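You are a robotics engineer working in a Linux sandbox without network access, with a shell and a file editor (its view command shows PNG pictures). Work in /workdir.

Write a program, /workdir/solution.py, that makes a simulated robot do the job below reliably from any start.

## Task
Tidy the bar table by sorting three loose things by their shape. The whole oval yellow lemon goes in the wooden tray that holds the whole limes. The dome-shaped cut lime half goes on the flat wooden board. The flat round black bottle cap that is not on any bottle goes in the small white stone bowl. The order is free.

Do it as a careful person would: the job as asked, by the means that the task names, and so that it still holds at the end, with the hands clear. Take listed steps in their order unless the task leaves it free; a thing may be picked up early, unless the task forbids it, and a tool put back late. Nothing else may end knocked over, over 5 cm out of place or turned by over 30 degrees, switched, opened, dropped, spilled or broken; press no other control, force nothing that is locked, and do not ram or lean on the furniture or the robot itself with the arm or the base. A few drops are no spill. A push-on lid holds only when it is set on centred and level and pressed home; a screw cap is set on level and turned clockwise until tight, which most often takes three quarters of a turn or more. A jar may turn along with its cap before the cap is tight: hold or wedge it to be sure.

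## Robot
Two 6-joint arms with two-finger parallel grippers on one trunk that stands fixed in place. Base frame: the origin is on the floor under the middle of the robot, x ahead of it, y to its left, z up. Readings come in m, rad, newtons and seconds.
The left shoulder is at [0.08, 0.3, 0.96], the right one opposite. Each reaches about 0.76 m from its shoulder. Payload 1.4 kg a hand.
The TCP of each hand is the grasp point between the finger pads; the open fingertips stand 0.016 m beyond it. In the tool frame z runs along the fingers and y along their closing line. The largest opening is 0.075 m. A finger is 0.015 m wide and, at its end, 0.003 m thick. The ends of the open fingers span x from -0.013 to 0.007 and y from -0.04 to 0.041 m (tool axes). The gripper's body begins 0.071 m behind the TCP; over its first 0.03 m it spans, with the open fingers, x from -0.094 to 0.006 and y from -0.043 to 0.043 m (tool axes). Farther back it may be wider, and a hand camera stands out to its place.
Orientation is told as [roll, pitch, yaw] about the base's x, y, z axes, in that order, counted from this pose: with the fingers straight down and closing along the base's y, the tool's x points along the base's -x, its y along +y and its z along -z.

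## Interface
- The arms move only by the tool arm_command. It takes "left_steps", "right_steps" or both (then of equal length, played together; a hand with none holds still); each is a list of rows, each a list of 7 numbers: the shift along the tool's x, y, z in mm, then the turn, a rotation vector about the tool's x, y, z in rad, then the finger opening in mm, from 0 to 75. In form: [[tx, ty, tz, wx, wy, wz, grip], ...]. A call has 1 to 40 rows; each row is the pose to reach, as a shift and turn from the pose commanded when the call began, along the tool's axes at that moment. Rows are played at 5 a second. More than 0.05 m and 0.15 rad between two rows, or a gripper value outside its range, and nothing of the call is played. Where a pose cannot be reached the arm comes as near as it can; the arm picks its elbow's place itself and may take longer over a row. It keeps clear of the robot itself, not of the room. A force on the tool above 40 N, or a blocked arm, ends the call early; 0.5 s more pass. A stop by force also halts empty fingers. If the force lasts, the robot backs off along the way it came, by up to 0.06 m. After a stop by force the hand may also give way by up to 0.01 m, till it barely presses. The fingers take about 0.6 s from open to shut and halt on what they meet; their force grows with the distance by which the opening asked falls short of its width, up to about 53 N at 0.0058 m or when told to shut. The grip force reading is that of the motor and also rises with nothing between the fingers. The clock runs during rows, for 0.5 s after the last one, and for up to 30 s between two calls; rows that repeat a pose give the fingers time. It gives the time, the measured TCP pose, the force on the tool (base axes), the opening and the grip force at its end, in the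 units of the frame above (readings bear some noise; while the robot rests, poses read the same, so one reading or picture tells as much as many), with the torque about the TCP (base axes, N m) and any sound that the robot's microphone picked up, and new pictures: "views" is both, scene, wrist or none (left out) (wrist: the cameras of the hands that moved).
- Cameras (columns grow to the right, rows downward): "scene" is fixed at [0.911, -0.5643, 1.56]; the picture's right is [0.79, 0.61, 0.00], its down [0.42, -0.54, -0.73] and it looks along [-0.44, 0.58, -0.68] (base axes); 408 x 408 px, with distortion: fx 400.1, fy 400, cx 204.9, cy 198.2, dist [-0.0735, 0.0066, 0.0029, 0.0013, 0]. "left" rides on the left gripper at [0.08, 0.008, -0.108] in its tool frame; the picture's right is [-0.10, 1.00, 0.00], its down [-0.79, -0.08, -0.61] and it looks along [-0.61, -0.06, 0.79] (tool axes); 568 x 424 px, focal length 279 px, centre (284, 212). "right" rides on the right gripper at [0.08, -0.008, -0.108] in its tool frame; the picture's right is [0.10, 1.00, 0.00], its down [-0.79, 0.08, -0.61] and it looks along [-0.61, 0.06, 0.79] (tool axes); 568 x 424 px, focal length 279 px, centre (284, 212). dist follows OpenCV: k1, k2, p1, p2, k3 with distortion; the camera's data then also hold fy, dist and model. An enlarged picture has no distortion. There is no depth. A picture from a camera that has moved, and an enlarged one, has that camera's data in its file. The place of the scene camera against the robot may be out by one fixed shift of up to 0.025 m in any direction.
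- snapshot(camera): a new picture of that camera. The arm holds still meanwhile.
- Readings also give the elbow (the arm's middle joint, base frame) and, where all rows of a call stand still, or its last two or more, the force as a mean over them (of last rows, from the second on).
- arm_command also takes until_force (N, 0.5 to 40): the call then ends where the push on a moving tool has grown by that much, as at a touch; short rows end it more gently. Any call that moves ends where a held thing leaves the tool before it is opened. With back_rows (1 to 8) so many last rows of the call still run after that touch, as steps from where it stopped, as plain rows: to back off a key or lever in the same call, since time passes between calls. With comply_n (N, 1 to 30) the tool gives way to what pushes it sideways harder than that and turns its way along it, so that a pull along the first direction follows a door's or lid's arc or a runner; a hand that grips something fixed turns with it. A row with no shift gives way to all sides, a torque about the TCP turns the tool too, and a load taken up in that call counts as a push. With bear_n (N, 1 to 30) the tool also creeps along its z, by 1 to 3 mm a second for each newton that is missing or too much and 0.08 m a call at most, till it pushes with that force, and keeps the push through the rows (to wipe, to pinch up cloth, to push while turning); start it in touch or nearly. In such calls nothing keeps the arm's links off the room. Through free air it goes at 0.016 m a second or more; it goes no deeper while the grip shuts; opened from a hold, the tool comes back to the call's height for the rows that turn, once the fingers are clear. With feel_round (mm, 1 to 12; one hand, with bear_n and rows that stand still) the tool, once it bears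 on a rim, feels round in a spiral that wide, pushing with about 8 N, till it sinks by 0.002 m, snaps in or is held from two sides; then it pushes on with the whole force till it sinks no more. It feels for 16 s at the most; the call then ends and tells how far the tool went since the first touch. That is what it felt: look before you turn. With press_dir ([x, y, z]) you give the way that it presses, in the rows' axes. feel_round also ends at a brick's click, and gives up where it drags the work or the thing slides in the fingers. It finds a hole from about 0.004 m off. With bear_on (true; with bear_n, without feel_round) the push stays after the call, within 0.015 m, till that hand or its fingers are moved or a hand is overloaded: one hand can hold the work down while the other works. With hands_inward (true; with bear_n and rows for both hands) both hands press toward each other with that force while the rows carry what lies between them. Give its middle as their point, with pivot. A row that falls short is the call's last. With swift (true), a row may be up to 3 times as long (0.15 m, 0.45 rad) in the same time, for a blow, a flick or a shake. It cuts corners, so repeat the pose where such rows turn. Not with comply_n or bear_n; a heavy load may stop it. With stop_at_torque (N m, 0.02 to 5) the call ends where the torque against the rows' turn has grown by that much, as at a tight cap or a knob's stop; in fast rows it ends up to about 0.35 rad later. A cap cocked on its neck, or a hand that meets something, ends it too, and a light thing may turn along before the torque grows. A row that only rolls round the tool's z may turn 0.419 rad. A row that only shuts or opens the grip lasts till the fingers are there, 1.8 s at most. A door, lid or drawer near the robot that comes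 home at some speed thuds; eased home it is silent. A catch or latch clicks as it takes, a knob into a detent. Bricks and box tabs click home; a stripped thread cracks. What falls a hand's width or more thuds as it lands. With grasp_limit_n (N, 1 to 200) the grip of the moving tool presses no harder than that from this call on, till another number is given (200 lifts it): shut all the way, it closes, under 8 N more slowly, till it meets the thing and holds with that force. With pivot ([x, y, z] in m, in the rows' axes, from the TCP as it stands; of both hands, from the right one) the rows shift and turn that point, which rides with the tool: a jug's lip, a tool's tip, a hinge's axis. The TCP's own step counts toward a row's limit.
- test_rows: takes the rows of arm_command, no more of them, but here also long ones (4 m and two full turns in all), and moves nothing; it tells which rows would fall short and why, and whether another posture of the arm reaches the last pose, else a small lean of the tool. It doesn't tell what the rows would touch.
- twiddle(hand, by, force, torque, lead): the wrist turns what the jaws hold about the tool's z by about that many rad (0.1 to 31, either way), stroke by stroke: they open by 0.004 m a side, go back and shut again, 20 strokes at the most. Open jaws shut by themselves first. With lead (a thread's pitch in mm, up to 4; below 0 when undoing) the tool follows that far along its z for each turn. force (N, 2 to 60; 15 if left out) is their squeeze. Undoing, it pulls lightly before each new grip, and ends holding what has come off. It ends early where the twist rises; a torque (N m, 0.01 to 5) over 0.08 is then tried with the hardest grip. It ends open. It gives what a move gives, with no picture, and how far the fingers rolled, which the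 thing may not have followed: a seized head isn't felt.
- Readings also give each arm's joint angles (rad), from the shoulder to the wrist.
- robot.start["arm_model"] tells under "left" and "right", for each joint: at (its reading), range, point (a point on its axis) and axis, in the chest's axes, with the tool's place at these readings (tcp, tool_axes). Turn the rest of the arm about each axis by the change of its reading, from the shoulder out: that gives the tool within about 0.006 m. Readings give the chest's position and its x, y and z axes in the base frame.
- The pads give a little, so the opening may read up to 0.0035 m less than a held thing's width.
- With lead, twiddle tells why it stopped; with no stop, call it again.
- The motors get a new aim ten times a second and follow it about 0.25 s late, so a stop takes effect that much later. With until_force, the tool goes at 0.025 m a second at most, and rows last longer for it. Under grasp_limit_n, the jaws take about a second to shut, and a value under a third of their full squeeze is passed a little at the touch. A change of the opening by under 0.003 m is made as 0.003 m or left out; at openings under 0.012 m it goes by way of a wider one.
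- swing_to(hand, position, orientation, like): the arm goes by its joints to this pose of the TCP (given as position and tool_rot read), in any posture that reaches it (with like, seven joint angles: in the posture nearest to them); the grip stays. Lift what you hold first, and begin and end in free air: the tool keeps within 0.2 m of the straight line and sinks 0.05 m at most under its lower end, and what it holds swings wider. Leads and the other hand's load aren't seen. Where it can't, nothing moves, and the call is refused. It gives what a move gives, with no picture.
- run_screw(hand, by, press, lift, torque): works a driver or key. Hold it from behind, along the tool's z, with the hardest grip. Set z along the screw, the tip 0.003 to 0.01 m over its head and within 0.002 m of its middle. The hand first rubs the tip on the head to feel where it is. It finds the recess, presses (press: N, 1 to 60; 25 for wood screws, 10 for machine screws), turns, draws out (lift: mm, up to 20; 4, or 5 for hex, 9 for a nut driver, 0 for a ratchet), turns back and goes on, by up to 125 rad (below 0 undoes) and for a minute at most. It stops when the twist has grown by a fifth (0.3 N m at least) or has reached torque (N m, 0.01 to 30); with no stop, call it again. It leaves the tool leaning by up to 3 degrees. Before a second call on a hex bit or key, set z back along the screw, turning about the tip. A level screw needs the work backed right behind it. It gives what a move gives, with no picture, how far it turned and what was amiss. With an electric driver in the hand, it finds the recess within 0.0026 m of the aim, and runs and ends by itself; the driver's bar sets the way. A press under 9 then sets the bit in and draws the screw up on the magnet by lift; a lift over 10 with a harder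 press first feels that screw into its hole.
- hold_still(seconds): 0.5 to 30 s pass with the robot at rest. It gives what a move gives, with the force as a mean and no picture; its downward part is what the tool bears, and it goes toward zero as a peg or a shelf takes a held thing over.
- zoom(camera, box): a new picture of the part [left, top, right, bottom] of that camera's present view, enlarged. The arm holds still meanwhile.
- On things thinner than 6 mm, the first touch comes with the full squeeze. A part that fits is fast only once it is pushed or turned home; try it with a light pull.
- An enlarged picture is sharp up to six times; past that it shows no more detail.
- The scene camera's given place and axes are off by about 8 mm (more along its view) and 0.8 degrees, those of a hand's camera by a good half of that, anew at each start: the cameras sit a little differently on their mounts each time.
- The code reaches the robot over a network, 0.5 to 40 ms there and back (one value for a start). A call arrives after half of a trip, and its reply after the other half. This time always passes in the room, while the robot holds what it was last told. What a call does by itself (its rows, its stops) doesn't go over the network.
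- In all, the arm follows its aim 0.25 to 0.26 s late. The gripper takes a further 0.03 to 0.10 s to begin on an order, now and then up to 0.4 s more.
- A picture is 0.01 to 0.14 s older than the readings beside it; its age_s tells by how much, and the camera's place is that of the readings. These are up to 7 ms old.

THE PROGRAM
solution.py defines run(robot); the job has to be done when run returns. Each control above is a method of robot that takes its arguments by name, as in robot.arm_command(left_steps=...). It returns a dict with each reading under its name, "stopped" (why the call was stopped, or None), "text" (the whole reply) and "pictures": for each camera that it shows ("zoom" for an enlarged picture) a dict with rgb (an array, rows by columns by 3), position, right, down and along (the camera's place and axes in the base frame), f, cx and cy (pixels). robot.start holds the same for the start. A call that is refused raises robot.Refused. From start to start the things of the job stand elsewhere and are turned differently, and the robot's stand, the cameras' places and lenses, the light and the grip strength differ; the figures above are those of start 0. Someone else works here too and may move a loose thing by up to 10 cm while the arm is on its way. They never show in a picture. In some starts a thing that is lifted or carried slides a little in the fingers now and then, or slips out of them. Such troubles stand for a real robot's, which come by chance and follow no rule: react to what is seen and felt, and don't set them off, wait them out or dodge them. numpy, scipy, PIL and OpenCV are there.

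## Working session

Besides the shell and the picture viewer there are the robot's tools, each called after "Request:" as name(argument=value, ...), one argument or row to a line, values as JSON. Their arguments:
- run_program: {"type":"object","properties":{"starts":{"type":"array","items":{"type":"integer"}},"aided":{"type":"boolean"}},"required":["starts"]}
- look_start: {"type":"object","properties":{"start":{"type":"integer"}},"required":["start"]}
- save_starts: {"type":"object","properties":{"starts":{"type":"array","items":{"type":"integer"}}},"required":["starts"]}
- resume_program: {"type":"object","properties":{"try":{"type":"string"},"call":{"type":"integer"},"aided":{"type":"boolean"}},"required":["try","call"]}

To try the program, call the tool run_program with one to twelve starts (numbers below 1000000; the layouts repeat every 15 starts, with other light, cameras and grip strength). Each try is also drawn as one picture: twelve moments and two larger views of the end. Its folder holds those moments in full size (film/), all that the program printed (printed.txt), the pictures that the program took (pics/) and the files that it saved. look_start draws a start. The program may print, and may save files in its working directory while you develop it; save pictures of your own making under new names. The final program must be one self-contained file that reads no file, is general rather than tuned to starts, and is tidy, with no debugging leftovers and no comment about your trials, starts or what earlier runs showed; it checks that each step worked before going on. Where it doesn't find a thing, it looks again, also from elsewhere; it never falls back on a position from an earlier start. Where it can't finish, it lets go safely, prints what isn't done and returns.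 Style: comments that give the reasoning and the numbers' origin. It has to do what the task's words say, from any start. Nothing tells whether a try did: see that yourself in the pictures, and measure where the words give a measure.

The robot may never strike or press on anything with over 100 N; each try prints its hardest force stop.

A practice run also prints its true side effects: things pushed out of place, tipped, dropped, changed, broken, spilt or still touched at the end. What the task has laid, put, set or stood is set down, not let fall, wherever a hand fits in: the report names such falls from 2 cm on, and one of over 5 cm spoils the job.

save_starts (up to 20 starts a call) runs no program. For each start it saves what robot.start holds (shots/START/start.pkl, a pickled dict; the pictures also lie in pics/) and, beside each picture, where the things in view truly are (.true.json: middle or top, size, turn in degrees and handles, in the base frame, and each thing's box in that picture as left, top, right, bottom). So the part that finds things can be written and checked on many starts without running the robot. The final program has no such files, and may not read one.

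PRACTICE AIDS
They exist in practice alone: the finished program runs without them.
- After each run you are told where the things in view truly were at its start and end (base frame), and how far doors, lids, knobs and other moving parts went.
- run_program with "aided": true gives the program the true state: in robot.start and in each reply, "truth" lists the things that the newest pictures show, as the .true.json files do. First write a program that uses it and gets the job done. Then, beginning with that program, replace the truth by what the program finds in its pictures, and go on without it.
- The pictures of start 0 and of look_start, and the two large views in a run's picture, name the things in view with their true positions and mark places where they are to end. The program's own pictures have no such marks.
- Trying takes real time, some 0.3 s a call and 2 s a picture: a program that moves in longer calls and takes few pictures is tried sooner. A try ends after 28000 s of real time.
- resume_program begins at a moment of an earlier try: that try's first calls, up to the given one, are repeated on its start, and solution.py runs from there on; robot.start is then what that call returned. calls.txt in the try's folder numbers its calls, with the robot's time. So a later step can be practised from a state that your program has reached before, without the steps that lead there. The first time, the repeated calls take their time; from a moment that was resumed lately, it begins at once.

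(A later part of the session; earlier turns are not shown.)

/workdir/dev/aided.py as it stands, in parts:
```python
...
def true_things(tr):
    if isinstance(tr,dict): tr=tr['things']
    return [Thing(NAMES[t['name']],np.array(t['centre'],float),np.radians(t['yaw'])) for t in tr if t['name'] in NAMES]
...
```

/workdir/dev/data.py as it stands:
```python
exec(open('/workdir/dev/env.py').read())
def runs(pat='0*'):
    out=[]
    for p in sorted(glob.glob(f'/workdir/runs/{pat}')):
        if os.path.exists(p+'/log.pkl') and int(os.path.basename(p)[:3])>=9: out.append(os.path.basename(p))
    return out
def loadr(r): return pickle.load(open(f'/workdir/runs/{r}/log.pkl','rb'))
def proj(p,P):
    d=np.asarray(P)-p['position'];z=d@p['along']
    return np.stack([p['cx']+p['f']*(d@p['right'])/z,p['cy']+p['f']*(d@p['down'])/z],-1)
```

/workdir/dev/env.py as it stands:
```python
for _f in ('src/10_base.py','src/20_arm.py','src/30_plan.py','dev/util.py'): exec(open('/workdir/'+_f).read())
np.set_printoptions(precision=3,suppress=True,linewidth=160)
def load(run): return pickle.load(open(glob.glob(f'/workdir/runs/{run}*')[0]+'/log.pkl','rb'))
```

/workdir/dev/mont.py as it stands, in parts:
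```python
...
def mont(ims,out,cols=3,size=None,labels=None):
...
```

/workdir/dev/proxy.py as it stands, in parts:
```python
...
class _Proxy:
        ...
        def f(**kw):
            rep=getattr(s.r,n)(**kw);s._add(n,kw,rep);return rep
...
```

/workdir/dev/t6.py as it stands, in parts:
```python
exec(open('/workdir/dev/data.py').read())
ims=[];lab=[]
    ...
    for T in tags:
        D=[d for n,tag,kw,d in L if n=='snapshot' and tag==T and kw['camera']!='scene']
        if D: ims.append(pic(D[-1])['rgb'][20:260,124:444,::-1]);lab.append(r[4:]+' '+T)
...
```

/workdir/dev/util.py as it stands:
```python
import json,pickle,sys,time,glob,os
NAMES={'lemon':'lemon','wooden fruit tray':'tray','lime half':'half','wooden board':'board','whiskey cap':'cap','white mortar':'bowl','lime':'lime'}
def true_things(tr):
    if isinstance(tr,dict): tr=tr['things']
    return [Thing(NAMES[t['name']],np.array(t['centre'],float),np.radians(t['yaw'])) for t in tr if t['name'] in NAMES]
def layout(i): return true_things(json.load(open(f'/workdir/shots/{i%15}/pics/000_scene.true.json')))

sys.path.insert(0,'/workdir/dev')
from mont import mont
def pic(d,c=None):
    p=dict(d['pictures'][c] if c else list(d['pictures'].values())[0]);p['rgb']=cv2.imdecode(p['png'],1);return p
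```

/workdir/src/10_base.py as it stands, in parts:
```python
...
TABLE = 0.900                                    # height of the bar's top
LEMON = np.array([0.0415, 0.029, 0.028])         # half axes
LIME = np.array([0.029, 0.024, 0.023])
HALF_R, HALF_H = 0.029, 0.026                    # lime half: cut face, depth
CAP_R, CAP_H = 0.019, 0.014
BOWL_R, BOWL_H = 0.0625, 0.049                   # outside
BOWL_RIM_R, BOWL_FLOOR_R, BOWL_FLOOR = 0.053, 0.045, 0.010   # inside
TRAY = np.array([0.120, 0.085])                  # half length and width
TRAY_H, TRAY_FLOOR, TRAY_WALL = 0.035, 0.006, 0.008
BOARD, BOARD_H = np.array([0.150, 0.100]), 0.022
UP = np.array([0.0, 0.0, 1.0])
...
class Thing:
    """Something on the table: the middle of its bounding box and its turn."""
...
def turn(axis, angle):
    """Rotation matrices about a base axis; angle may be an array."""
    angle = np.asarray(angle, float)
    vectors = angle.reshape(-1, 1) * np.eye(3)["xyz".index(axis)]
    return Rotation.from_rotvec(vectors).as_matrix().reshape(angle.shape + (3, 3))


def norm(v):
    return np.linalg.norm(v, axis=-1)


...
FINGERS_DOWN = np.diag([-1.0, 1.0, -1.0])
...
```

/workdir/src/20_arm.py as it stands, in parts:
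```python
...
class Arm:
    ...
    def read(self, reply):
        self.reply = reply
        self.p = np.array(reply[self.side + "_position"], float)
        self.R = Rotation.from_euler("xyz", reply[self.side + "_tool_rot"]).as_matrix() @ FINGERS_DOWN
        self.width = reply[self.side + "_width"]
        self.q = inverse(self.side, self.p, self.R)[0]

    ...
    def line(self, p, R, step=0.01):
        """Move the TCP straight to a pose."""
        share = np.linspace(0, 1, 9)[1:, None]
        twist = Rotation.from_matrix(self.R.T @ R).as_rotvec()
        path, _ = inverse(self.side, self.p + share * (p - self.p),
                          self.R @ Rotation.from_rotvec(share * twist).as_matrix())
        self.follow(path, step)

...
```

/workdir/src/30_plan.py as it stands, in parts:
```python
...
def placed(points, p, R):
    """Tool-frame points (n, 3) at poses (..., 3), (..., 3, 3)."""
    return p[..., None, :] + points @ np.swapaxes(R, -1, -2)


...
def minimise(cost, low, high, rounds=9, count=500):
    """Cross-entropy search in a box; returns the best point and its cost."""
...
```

View /workdir/dev/v.png

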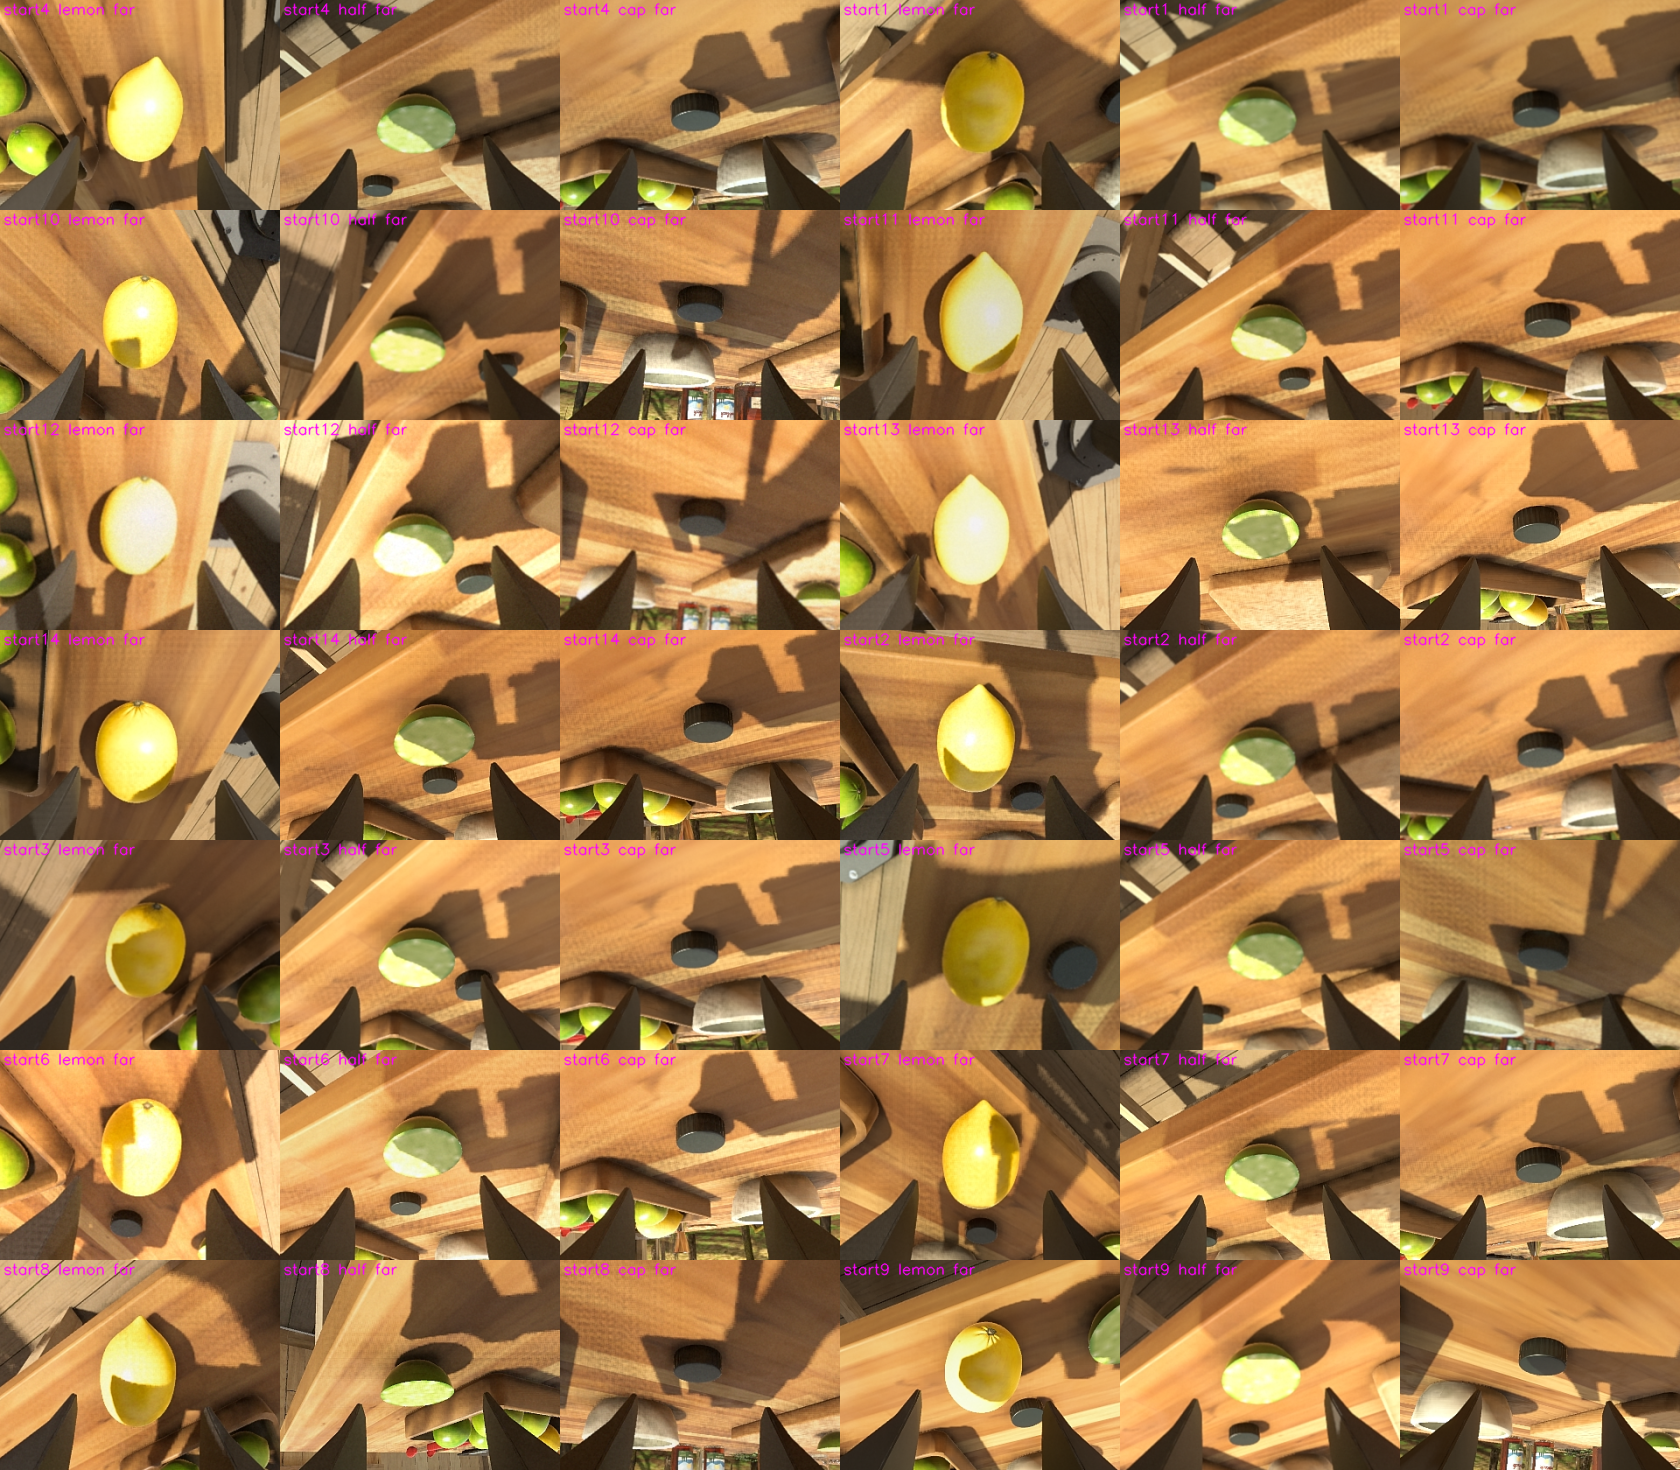

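```bash
cd /workdir && cat > src/40_see.py <<'E'
# ---------------------------------------------------------------------------
# Seeing: a thing is where its projected outline lies on the picture's edges
# and encloses its own colour. Colour alone won't do: sunlight turns the
# lemon, the cut face and even the black cap's top nearly white.
# ---------------------------------------------------------------------------
def ramp(value, zero, one):
    return np.clip((value - zero) / (one - zero), 0, 1)


def blur(image, sigma):
    return cv2.GaussianBlur(image, (0, 0), sigma)


class View:
    """A picture with its camera, turned into maps of edges and colours."""

    def __init__(self, picture, shift=0.0):
        self.eye = np.array(picture["position"], float) + shift
        self.axes = np.array([picture[name] for name in ("right", "down", "along")], float)
        self.f, self.centre = picture["f"], np.array([picture["cx"], picture["cy"]])
        self.rgb = np.ascontiguousarray(picture["rgb"])
        if "dist" in picture:
            lens = np.array([[self.f, 0, picture["cx"]], [0, picture["fy"], picture["cy"]], [0, 0, 1]])
            self.rgb = cv2.undistort(self.rgb, lens, np.array(picture["dist"], float))
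        # Ratios of the channels don't change in a shadow; the 12 tames the noise in the dark.
        red, green, blue = cv2.split(np.log(blur(self.rgb.astype(np.float32), 0.7) + 12))
        tones = cv2.merge([green, green - red, blue - green])
        self.tones = tones
        self.edges = self.edge_field(tones * np.float32([1.0, 3.0, 1.5]))
        self.soft_edges = 1.6 * blur(self.edges, 1.5)

    @staticmethod
    def edge_field(image):
        """Edges as vectors at twice their normal's angle; about 1 long on any clear edge."""
        dx, dy = (cv2.Sobel(image, cv2.CV_32F, i, 1 - i, scale=1 / 8) for i in (1, 0))
        xx, yy, xy = (dx * dx).sum(-1), (dy * dy).sum(-1), (dx * dy).sum(-1)
        # Each edge is measured against its surroundings, and against the wood's grain.
        level = 2.0 * blur(xx + yy, 2.5) + 0.03**2
        return cv2.merge([(xx - yy) / level, 2 * xy / level])

    def project(self, points):
        local = (points - self.eye) @ self.axes.T
        return self.centre + self.f * local[..., :2] / np.maximum(local[..., 2:], 1e-3)

    @staticmethod
    def sample(image, pixels):
        """Values at pixels of shape (n, m, 2); 0 outside the picture."""
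        pixels = pixels.astype(np.float32)
        return np.concatenate([cv2.remap(image, pixels[i:i + 30000], None, cv2.INTER_LINEAR)
                               for i in range(0, len(pixels), 30000)])

    def on_edges(self, curves, soft=False):
        """The share of the curves' length, (n, m, 2) pixels each, that runs along edges."""
        pixels = np.concatenate([curve[:, 1:-1] for curve in curves], 1)
        x, y = np.concatenate([curve[:, 2:] - curve[:, :-2] for curve in curves], 1).transpose(2, 0, 1)
        length = np.hypot(x, y) + 1e-9
        edge = self.sample(self.soft_edges if soft else self.edges, pixels)
        along = (edge[..., 0] * (y * y - x * x) - edge[..., 1] * 2 * x * y) / length**2
        # An edge that crosses the curve at over 25 degrees counts for nothing.
        match = np.maximum(along - 0.64 * norm(edge), 0) / 0.36
        return (match * length).sum(1) / length.sum(1)


def outline(kind, at, yaw, eye, count=12):
    """Curves that a camera sees of things at (n, 3); the first two enclose the thing."""
    def arc(middle, u, v, sign):
        a = (np.arange(-1, count + 1)[:, None] + 0.5) * np.pi / count
        return middle[:, None] + np.cos(a) * u[:, None] + sign * np.sin(a) * v[:, None]

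    def limb(middle, frame):
        """The far and the near half of an ellipsoid's outline; frame's columns are its half axes."""
        toward = np.linalg.solve(frame, (eye - middle)[..., None])[..., 0]
        far = norm(toward)[:, None]
        u = np.cross(UP, toward)
        u *= np.sqrt(np.maximum(1 - far**-2, 0.01)) / norm(u)[:, None]
        inward, u, v = (np.einsum("...ij,...j", frame, w) for w in (toward / far**2, u, np.cross(u, toward / far)))
        return [arc(middle + inward, u, v, sign) for sign in (-1, 1)]

    near = (eye - at) * [1, 1, 0]
    near /= norm(near)[:, None]
    across = np.cross(UP, near)

    def rim(radius, height, sign):
        return arc(at + height * UP, radius * across, radius * near, sign)

    if kind in ("lemon", "lime"):
        return limb(at, turn("z", yaw) * (LEMON_BODY if kind == "lemon" else LIME))
    if kind == "half":
        dome = limb(at + HALF_H / 2 * UP, np.diag([HALF_R, HALF_R, HALF_H])[None])[1]
        return [rim(HALF_R, HALF_H / 2, -1), dome, rim(HALF_R, HALF_H / 2, 1)]
    if kind == "cap":
        sides = [(at + sign * CAP_R * across)[:, None] + np.linspace(-0.6, 0.6, 5)[:, None] * CAP_H * UP for sign in (-1, 1)]
        return [rim(CAP_R, CAP_H / 2, -1), rim(CAP_R, -CAP_H / 2, 1), rim(CAP_R, CAP_H / 2, 1), *sides]
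    if kind == "bowl":
        top = BOWL_H / 2
        return [rim(BOWL_R - 0.001, top - 0.002, -1), rim(0.054, -top + 0.002, 1), rim(BOWL_R - 0.001, top - 0.002, 1), rim(BOWL_RIM_R, top, -1), rim(BOWL_RIM_R, top, 1)]
    frame = turn("z", yaw)
    loops = [(BOARD, BOARD_H / 2)] if kind == "board" else [(TRAY, TRAY_H / 2), (TRAY - TRAY_WALL, TRAY_H / 2)]
    curves = []
    for half, top in loops:
        corners = np.array([[1, 1], [-1, 1], [-1, -1], [1, -1], [1, 1]]) * half
        for a, b in zip(corners[:-1], corners[1:]):
            side = np.c_[np.linspace(a, b, count + 2), np.full(count + 2, top)]
            curves.append(placed(side, at, frame))
    return curves
E
sed -i 's/^LIME = np/LEMON_BODY = np.array([0.039, 0.029, 0.028])    # the same without its nipple\nLIME = np/' src/10_base.py
sed -i "s#'src/30_plan.py',#'src/30_plan.py','src/40_see.py',#" dev/env.py
cat >> dev/data.py <<'E'
def draw(v,kind,at,yaw,im,S=1,off=(0,0),col=(255,0,255)):
    for c in outline(kind,np.array([at]),np.array([yaw]),v.eye):
        for p in (v.project(c)[0,1:-1]-off+0.5)*S-0.5: cv2.circle(im,tuple(np.round(p*16).astype(int)),16,col,-1,cv2.LINE_AA,4)
def crop(v,kind,at,yaw,size=200,marks=True):
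    P=np.concatenate([v.project(c)[0] for c in outline(kind,np.array([at]),np.array([yaw]),v.eye)])
    c=(P.min(0)+P.max(0))/2;h=np.ptp(P,axis=0).max()*0.7;S=size/(2*h);off=c-h
    M=np.array([[S,0,(0.5-off[0])*S-0.5],[0,S,(0.5-off[1])*S-0.5]])
    im=cv2.warpAffine(v.rgb[...,::-1].copy(),M,(size,size),flags=cv2.INTER_CUBIC)
    if marks: draw(v,kind,at,yaw,im,S,off)
    return im
def efit(v,t,span=0.03,depth=0.0,dyaw=0.0):
    ray=(t.at-v.eye)/norm(t.at-v.eye)
    def pose(x): return t.at+np.c_[x[:,:2],0*x[:,0]]+x[:,2:3]*ray if not depth else t.at+x[:,:2]@v.axes[:2]+x[:,2:3]*ray,t.yaw+x[:,3]
    def cost(x,soft):
        at,yaw=pose(x);return -v.on_edges([v.project(c) for c in outline(t.kind,at,yaw,v.eye)],soft)
    s=np.array([span,span,depth,dyaw])
    x,c=minimise(lambda x:cost(x,True),-s,s,rounds=5,count=800)
    s=np.minimum(s,[.004,.004,.01,.1])
    x,c=minimise(lambda x:cost(x,False),x-s,x+s,rounds=8,count=100)
    at,yaw=pose(x[None]);return Thing(t.kind,at[0],yaw[0],-c)
E
cat > dev/t7.py <<'E'
exec(open('/workdir/dev/data.py').read())
ims=[];lab=[]
for r in runs()[::1]:
    L=loadr(r)
    D=[d for n,tag,kw,d in L if n=='snapshot' and tag=='survey']
    if not D: continue
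    v=View(pic(D[0]));W={t.kind:t for t in true_things(D[0]['truth'])}
    b=efit(v,W['bowl'],0.04);sh=b.at-W['bowl'].at
    out=[]
    for k in('lemon','half','cap','bowl','tray','board'):
        t=W[k];f=efit(v,replace(t,at=t.at+sh),0.015,0.0,0.1)
        out.append(f"{k} {f.score:.2f} {np.round((f.at-t.at-sh)[:2]*1000)}")
        ims.append(crop(v,k,f.at,f.yaw,160));lab.append(f'{f.score:.2f}')
    print(r,sh,*out)
mont(ims,'dev/v.png',12,labels=lab)
E
time python dev/t7.py
```

```text
009_start4 [-0.011 -0.003  0.   ] lemon 0.65 [-5. -2.] half 0.82 [-3.  2.] cap 0.75 [-1. -0.] bowl 0.54 [0. 0.] tray 0.53 [ 0. -1.] board 0.66 [1. 4.]
010_start1 [-0.014  0.014  0.   ] lemon 0.78 [ 0. -3.] half 0.88 [-1. -5.] cap 0.74 [ 2. -3.] bowl 0.59 [0. 0.] tray 0.61 [10. -0.] board 1.17 [-5. -2.]
011_start10 [-0.003 -0.013  0.   ] lemon 0.95 [-1. -6.] half 0.95 [0. 0.] cap 0.77 [0. 2.] bowl 0.61 [0. 0.] tray 0.59 [2. 2.] board 0.97 [-1.  3.]
011_start11 [-0.009 -0.003  0.   ] lemon 0.85 [-1.  1.] half 1.05 [-1.  1.] cap 0.65 [-2.  3.] bowl 0.49 [-0. -0.] tray 0.47 [-2.  3.] board 1.03 [-6.  3.]
011_start12 [0.018 0.011 0.   ] lemon 0.93 [-2. -4.] half 1.10 [ 0. -2.] cap 0.77 [-1. -3.] bowl 0.54 [-0.  0.] tray 0.59 [ 5. -4.] board 1.22 [-1. -4.]
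011_start13 [ 0.019 -0.027  0.   ] lemon 0.61 [-17.  -5.] half 0.78 [-18.  10.] cap 0.69 [-12.   6.] bowl 0.42 [-0.  0.] tray 0.54 [-1. -2.] board 0.53 [3. 8.]
011_start14 [ 0.009 -0.017  0.   ] lemon 0.81 [-12. -14.] half 1.05 [-15.   1.] cap 0.77 [-12.   1.] bowl 0.47 [ 0. -0.] tray 0.52 [-12.  -4.] board 0.55 [-11.   9.]
011_start2 [-0.001  0.029  0.   ] lemon 0.90 [-8. -5.] half 0.82 [-8. -4.] cap 0.67 [-5. -8.] bowl 0.50 [-0.  0.] tray 0.54 [ -3. -11.] board 0.95 [-1. -6.]
011_start3 [-0.011 -0.005  0.   ] lemon 0.73 [-6. -0.] half 0.85 [-2. -1.] cap 0.71 [-1. -0.] bowl 0.57 [ 0. -0.] tray 0.50 [ 0. -0.] board 1.01 [-2.  6.]
011_start5 [-0.013  0.002  0.   ] lemon 0.83 [-6.  4.] half 0.85 [-2.  0.] cap 0.65 [ 0. -3.] bowl 0.52 [-0. -0.] tray 0.49 [-0. -8.] board 0.95 [ 2. -4.]
011_start6 [-0.019 -0.026  0.   ] lemon 0.82 [-6. -8.] half 1.01 [-4.  1.] cap 0.74 [-3.  0.] bowl 0.54 [0. 0.] tray 0.63 [ 2. -1.] board 0.93 [-1.  5.]
011_start7 [ 0.014 -0.006  0.   ] lemon 0.78 [-3. -3.] half 1.02 [-8. -6.] cap 0.73 [-7. -6.] bowl 0.57 [-0. -0.] tray 0.49 [-6. -5.] board 1.06 [-11.  -7.]
011_start8 [-0.001  0.002  0.   ] lemon 0.79 [ -7. -10.] half 1.03 [-9. -5.] cap 0.75 [-8. -5.] bowl 0.52 [-0.  0.] tray 0.51 [-10.  -2.] board 0.81 [-7. -0.]
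011_start9 [0.038 0.009 0.   ] lemon 0.85 [-17.  -3.] half 0.90 [-13.  -1.] cap 0.66 [-13.  -6.] bowl 0.53 [-0. -0.] tray 0.46 [-15.  -8.] board 0.73 [-9. -1.]
real	0m4.872s
user	0m4.969s
sys	0m0.172s
```

View /workdir/dev/v.png

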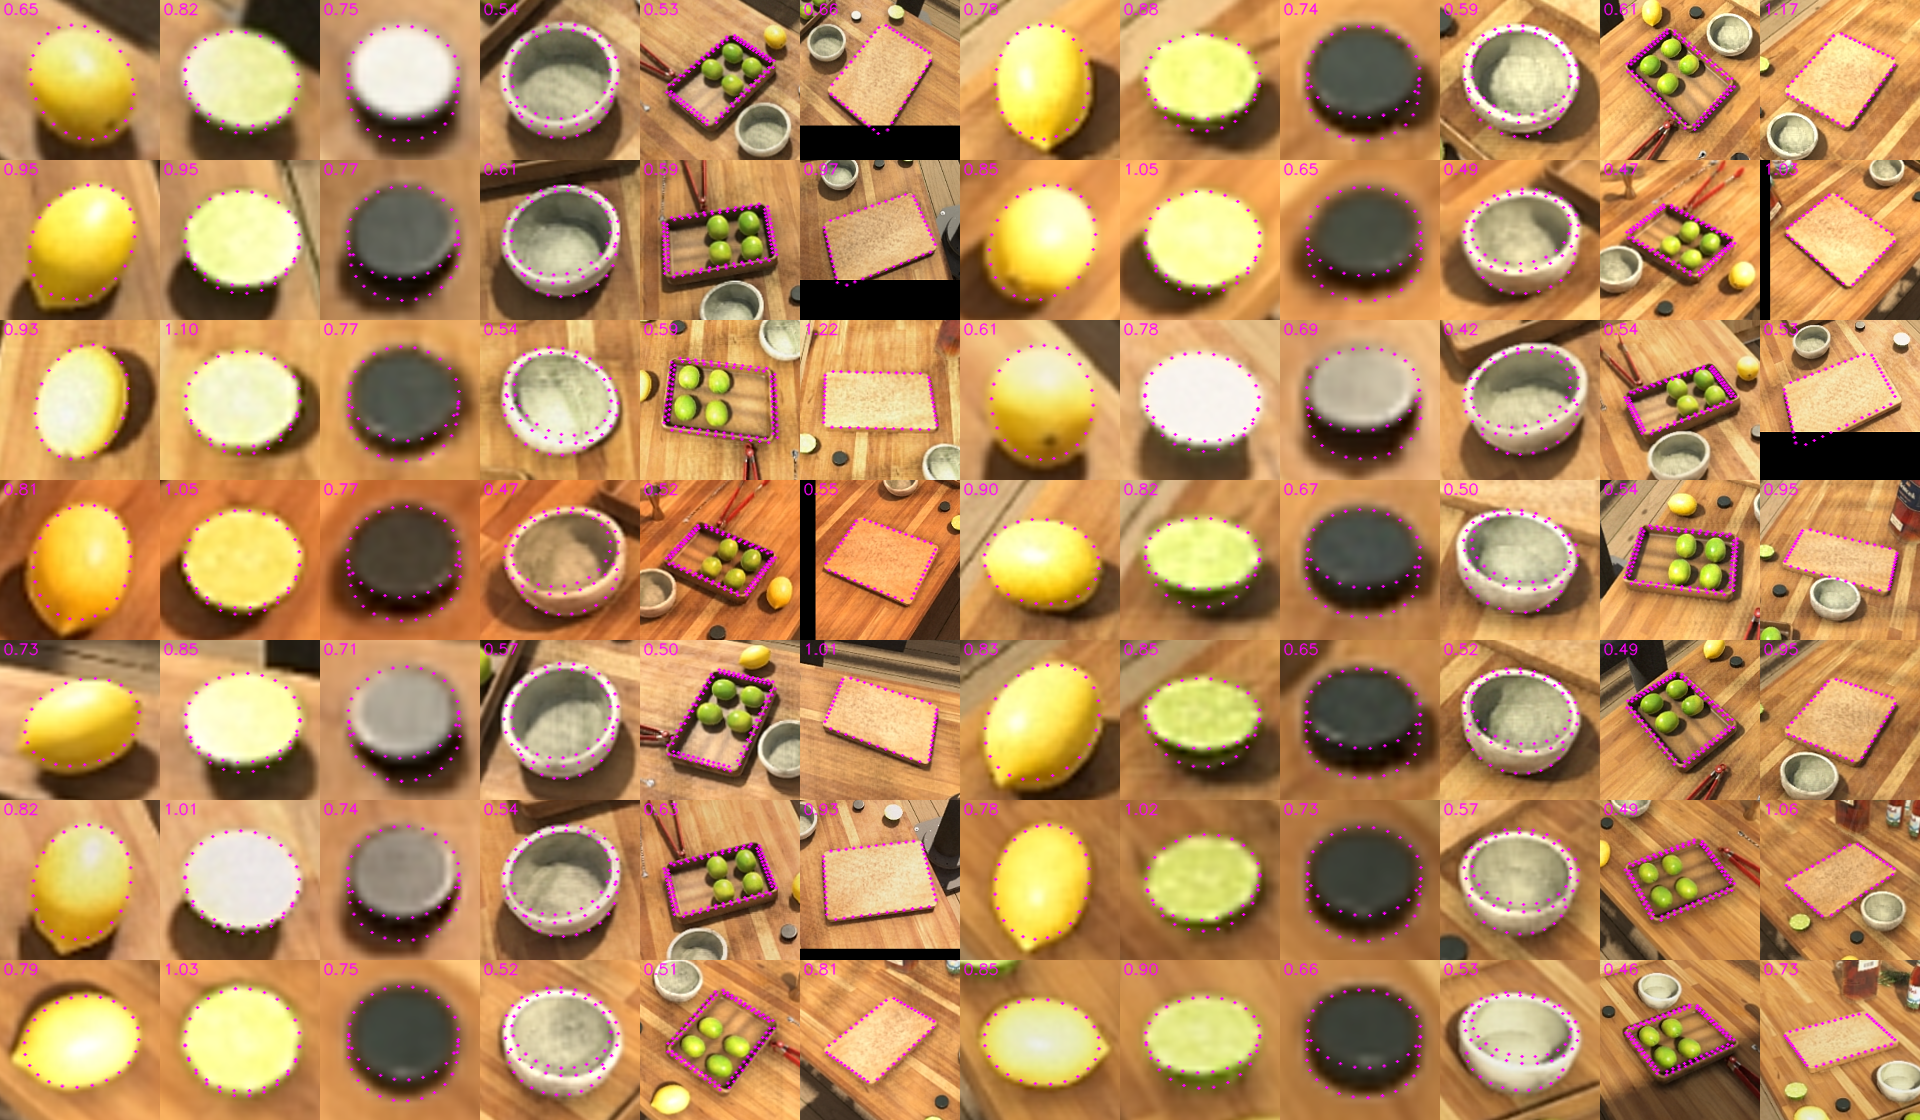

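```bash
cd /workdir && cat > dev/t8.py <<'E'
exec(open('/workdir/dev/data.py').read())
ims=[];lab=[];S={}
def wood(v,c):
    g=np.stack(np.meshgrid(np.linspace(0.45,0.85,40),np.linspace(-.4,.4,80),[TABLE]),-1).reshape(1,-1,3)
    p=v.project(g);ok=(v.sample(np.ones(v.rgb.shape[:2],np.float32),p)==1)&(norm(g-v.eye)<(0.3 if c!='scene' else 9))
    if c!='scene': ok&=p[...,1]<170
    return np.median(v.sample(v.tones,p)[ok],0),v.sample(v.tones,p)[ok]
def grab(v,f,c):
    cs=[v.project(x)[0] for x in outline(f.kind,f.at[None],np.array([f.yaw]),v.eye)][:2]
    P=np.vstack(cs);m=P.mean(0);P=np.vstack([m+(P-m)*s for s in(.3,.55,.8)])
    w,all=wood(v,c);S.setdefault((c=='scene',f.kind),[]).append(v.sample(v.tones,P[None])[0]-w);S.setdefault((c=='scene','wood'),[]).append(all[::12]-w)
    return w
for r in runs()[::1]:
    L=loadr(r)
    D=[d for n,tag,kw,d in L if n=='snapshot' and tag=='survey']
    if not D: continue
    v=View(pic(D[0]));W={t.kind:t for t in true_things(D[0]['truth']) }
    W['lime']=[t for t in true_things(L[0][3]['truth']) if t.kind=='lime'][0]
    b=efit(v,W['bowl'],0.04);sh=b.at-W['bowl'].at;ws=[]
    for k in('lemon','half','cap','bowl','lime'):
        t=W[k];w=grab(v,efit(v,replace(t,at=t.at+sh),0.02,0.0,0.1),'scene')
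    ws.append(w)
    for k in('lemon','half','cap'):
      for st in(' far',' near'):
        d=[d for n,tag,kw,d in L if n=='snapshot' and tag==k+st and kw['camera']!='scene'][-1]
        v=View(pic(d));t=[t for t in true_things(d['truth']) if t.kind==k][0]
        f=efit(v,t,0.015,0.015,0.15);w=grab(v,f,'hand')
        if st==' far': ws.append(w)
        ims.append(crop(v,k,f.at,f.yaw,160));lab.append(f'{f.score:.2f} {np.round((f.at-t.at)*1000).astype(int)}')
    print(r,*np.round(ws,2))
mont(ims,'dev/v.png',12,labels=lab)
col={'wood':(40,110,200),'lemon':(0,255,255),'half':(150,255,150),'lime':(0,160,0),'cap':(255,80,80),'bowl':(255,255,255)}
out=[]
for sc in(True,False):
  for ax in(2,0):
    im=np.zeros((480,480,3),np.uint8)
    X=lambda g:(g+0.4)*400; Y=(lambda b:240-b*150) if ax==2 else (lambda l:160-l*150)
    for g in np.arange(-.4,.8,.2): cv2.line(im,(int(X(g)),0),(int(X(g)),480),(70,70,70));cv2.putText(im,f'{g:.1f}',(int(X(g)),470),0,.4,(200,200,200))
    for b in np.arange(-2,1.6,.5): cv2.line(im,(0,int(Y(b))),(480,int(Y(b))),(70,70,70));cv2.putText(im,f'{b:.1f}',(0,int(Y(b))),0,.4,(200,200,200))
    for k in col:
        if (sc,k) in S:
            for t in np.vstack(S[sc,k]): cv2.circle(im,(int(X(t[1])),int(Y(t[ax]))),1 if k!='wood' else 0,col[k],-1)
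    out.append(im)
cv2.imwrite('dev/w.png',np.hstack(out))
E
time python dev/t8.py
```

```text
009_start4 [ 5.14 -0.24 -0.37] [ 5.06 -0.28 -0.52] [ 4.68 -0.27 -0.42] [ 4.96 -0.27 -0.43]
010_start1 [ 5.17 -0.29 -0.49] [ 4.78 -0.29 -0.48] [ 4.65 -0.27 -0.4 ] [ 4.83 -0.28 -0.46]
011_start10 [ 4.95 -0.27 -0.42] [ 5.08 -0.32 -0.52] [ 4.43 -0.32 -0.38] [ 4.75 -0.31 -0.43]
011_start11 [ 5.15 -0.32 -0.52] [ 4.95 -0.3  -0.59] [ 4.59 -0.33 -0.41] [ 5.02 -0.34 -0.5 ]
011_start12 [ 5.2  -0.26 -0.49] [ 5.03 -0.29 -0.54] [ 5.07 -0.22 -0.38] [ 4.9  -0.32 -0.47]
011_start13 [ 5.21 -0.24 -0.39] [ 5.1  -0.31 -0.54] [ 4.68 -0.33 -0.45] [ 5.03 -0.33 -0.46]
011_start14 [ 4.95 -0.48 -0.6 ] [ 4.91 -0.29 -0.5 ] [ 4.69 -0.34 -0.42] [ 4.91 -0.36 -0.49]
011_start2 [ 5.15 -0.28 -0.47] [ 4.94 -0.31 -0.49] [ 4.95 -0.34 -0.49] [ 5.   -0.33 -0.48]
011_start3 [ 5.15 -0.27 -0.36] [ 4.39 -0.34 -0.41] [ 4.72 -0.3  -0.38] [ 4.99 -0.31 -0.45]
011_start5 [ 5.02 -0.3  -0.49] [ 4.58 -0.26 -0.41] [ 4.65 -0.31 -0.44] [ 4.91 -0.27 -0.46]
011_start6 [ 5.09 -0.3  -0.41] [ 5.16 -0.32 -0.57] [ 5.06 -0.25 -0.37] [ 5.07 -0.32 -0.45]
011_start7 [ 4.99 -0.32 -0.53] [ 4.9  -0.33 -0.56] [ 4.94 -0.32 -0.5 ] [ 4.97 -0.32 -0.49]
011_start8 [ 5.13 -0.32 -0.48] [ 4.45 -0.33 -0.42] [ 4.59 -0.28 -0.41] [ 4.77 -0.33 -0.46]
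011_start9 [ 4.96 -0.3  -0.47] [ 5.09 -0.3  -0.52] [ 5.14 -0.34 -0.5 ] [ 4.9  -0.31 -0.5 ]
real	0m8.507s
user	0m8.618s
sys	0m0.152s
```

View /workdir/dev/v.png

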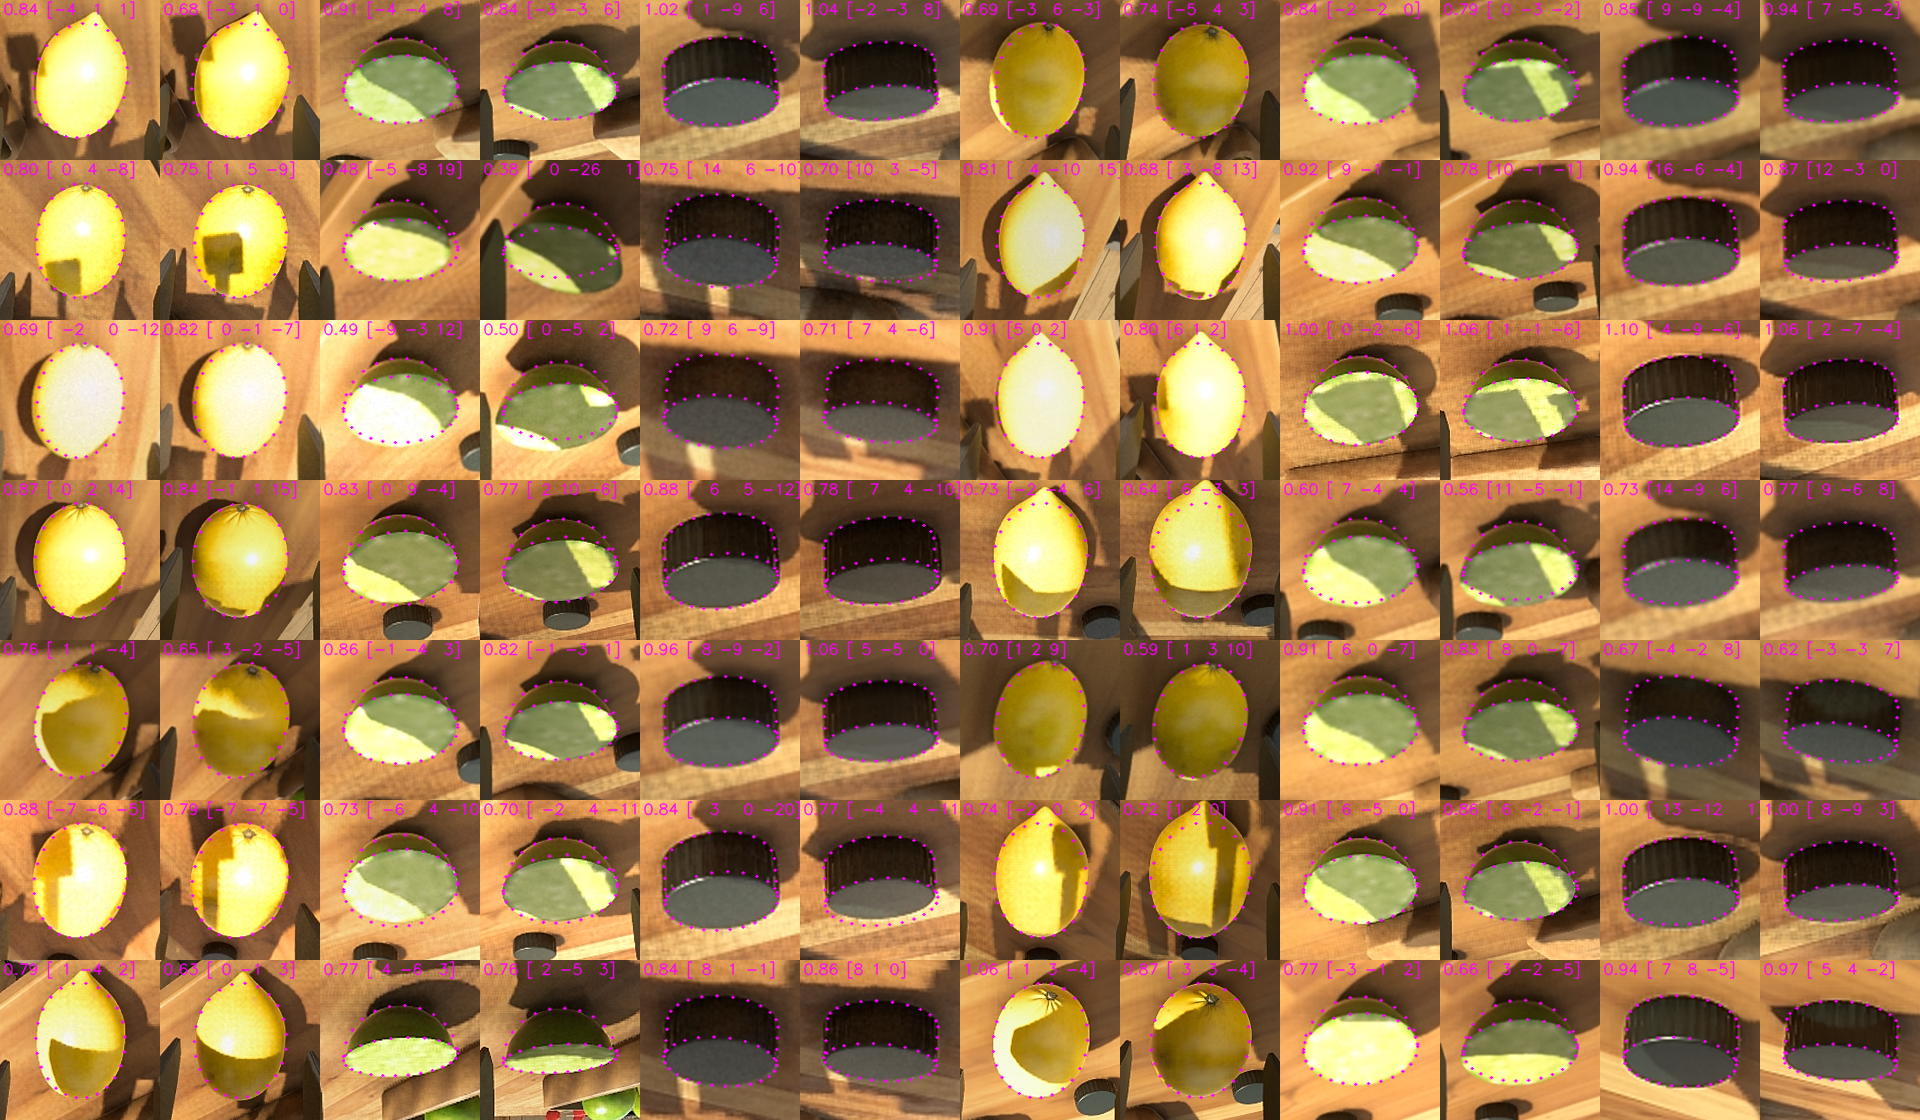

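View /workdir/dev/w.png

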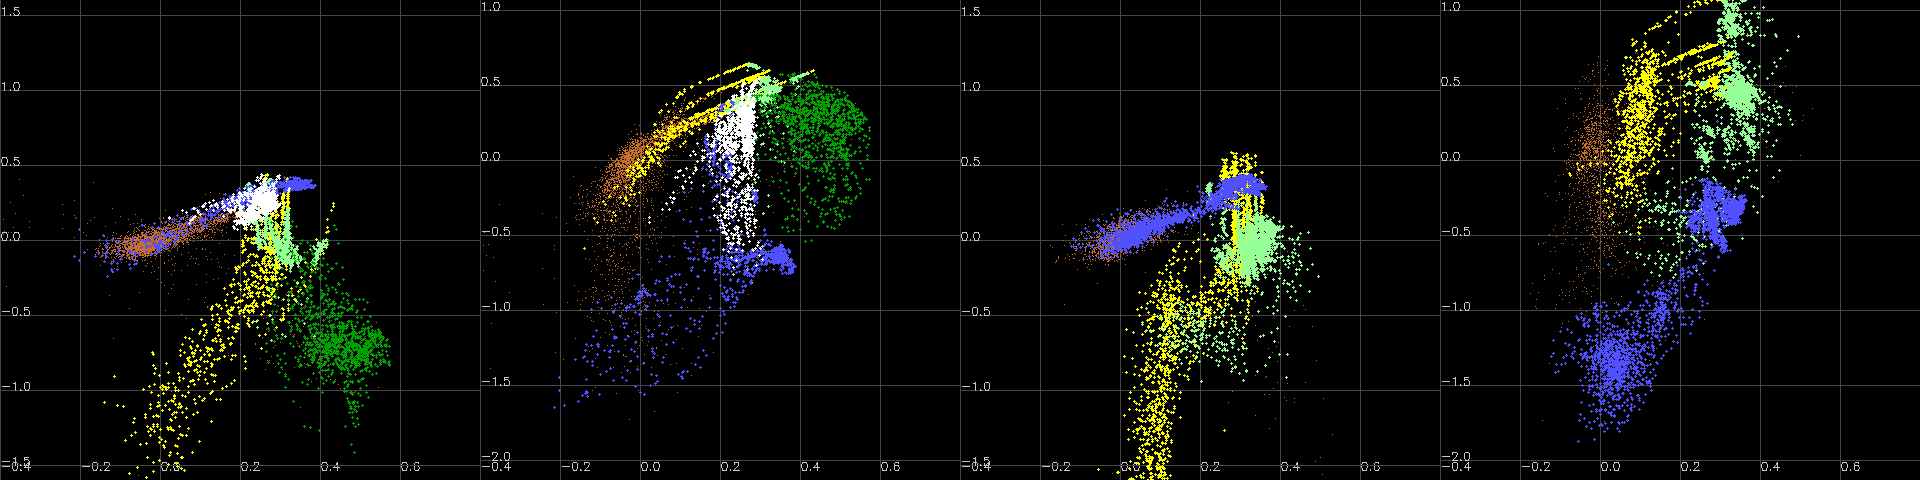

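```bash
cd /workdir && cat > dev/t9.py <<'E'
exec(open('/workdir/dev/data.py').read())
ims=[]
for r,tag in(('011_start13','half far'),('011_start6','lemon far')):
    L=loadr(r);d=[d for n,t,kw,d in L if n=='snapshot' and t==tag and kw['camera']!='scene'][-1]
    side=list(d['pictures'])[0];p=pic(d)
    R=Rotation.from_euler('xyz',d[side+'_tool_rot']).as_matrix()@FINGERS_DOWN;P=np.array(d[side+'_position'])
    print(side,d[side+'_width'],R.T@(p['position']-P),R.T@p['right'],R.T@p['down'],p['f'],p['cx'],p['cy'],p.get('dist'))
    im=(255*(p['rgb'][...,::-1]/255.)**0.6).astype(np.uint8);S=3
    im=cv2.resize(im[130:424,20:548],None,fx=S,fy=S,interpolation=cv2.INTER_CUBIC)
    for s in(-1,1):
        for pt in[(0.007,.0375,.016),(0.007,.0405,.016),(-.008,.0375,.016),(0.007,.0375,-.01),(0.007,.0375,-.03),(-.024,.0375,-.005),(-.042,.0375,-.035),(0.007,.047,-.01),(0.007,.052,-.03)]:
            uv=(proj(p,P+R@(np.array(pt)*[1,s,1]))-[20,130]+.5)*S
            cv2.circle(im,tuple(uv.astype(int)),3,(255,0,255) if pt[0]>0 else (0,255,0),-1)
    ims.append(im[:600])
cv2.imwrite('dev/v.png',np.vstack(ims))
E
python dev/t9.py
```

```text
Traceback (most recent call last):
  File "/workdir/dev/t9.py", line 6, in <module>
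    R=Rotation.from_euler('xyz',d[side+'_tool_rot']).as_matrix()@FINGERS_DOWN;P=np.array(d[side+'_position'])
                                ~^^^^^^^^^^^^^^^^^^
KeyError: 'left_tool_rot'
```

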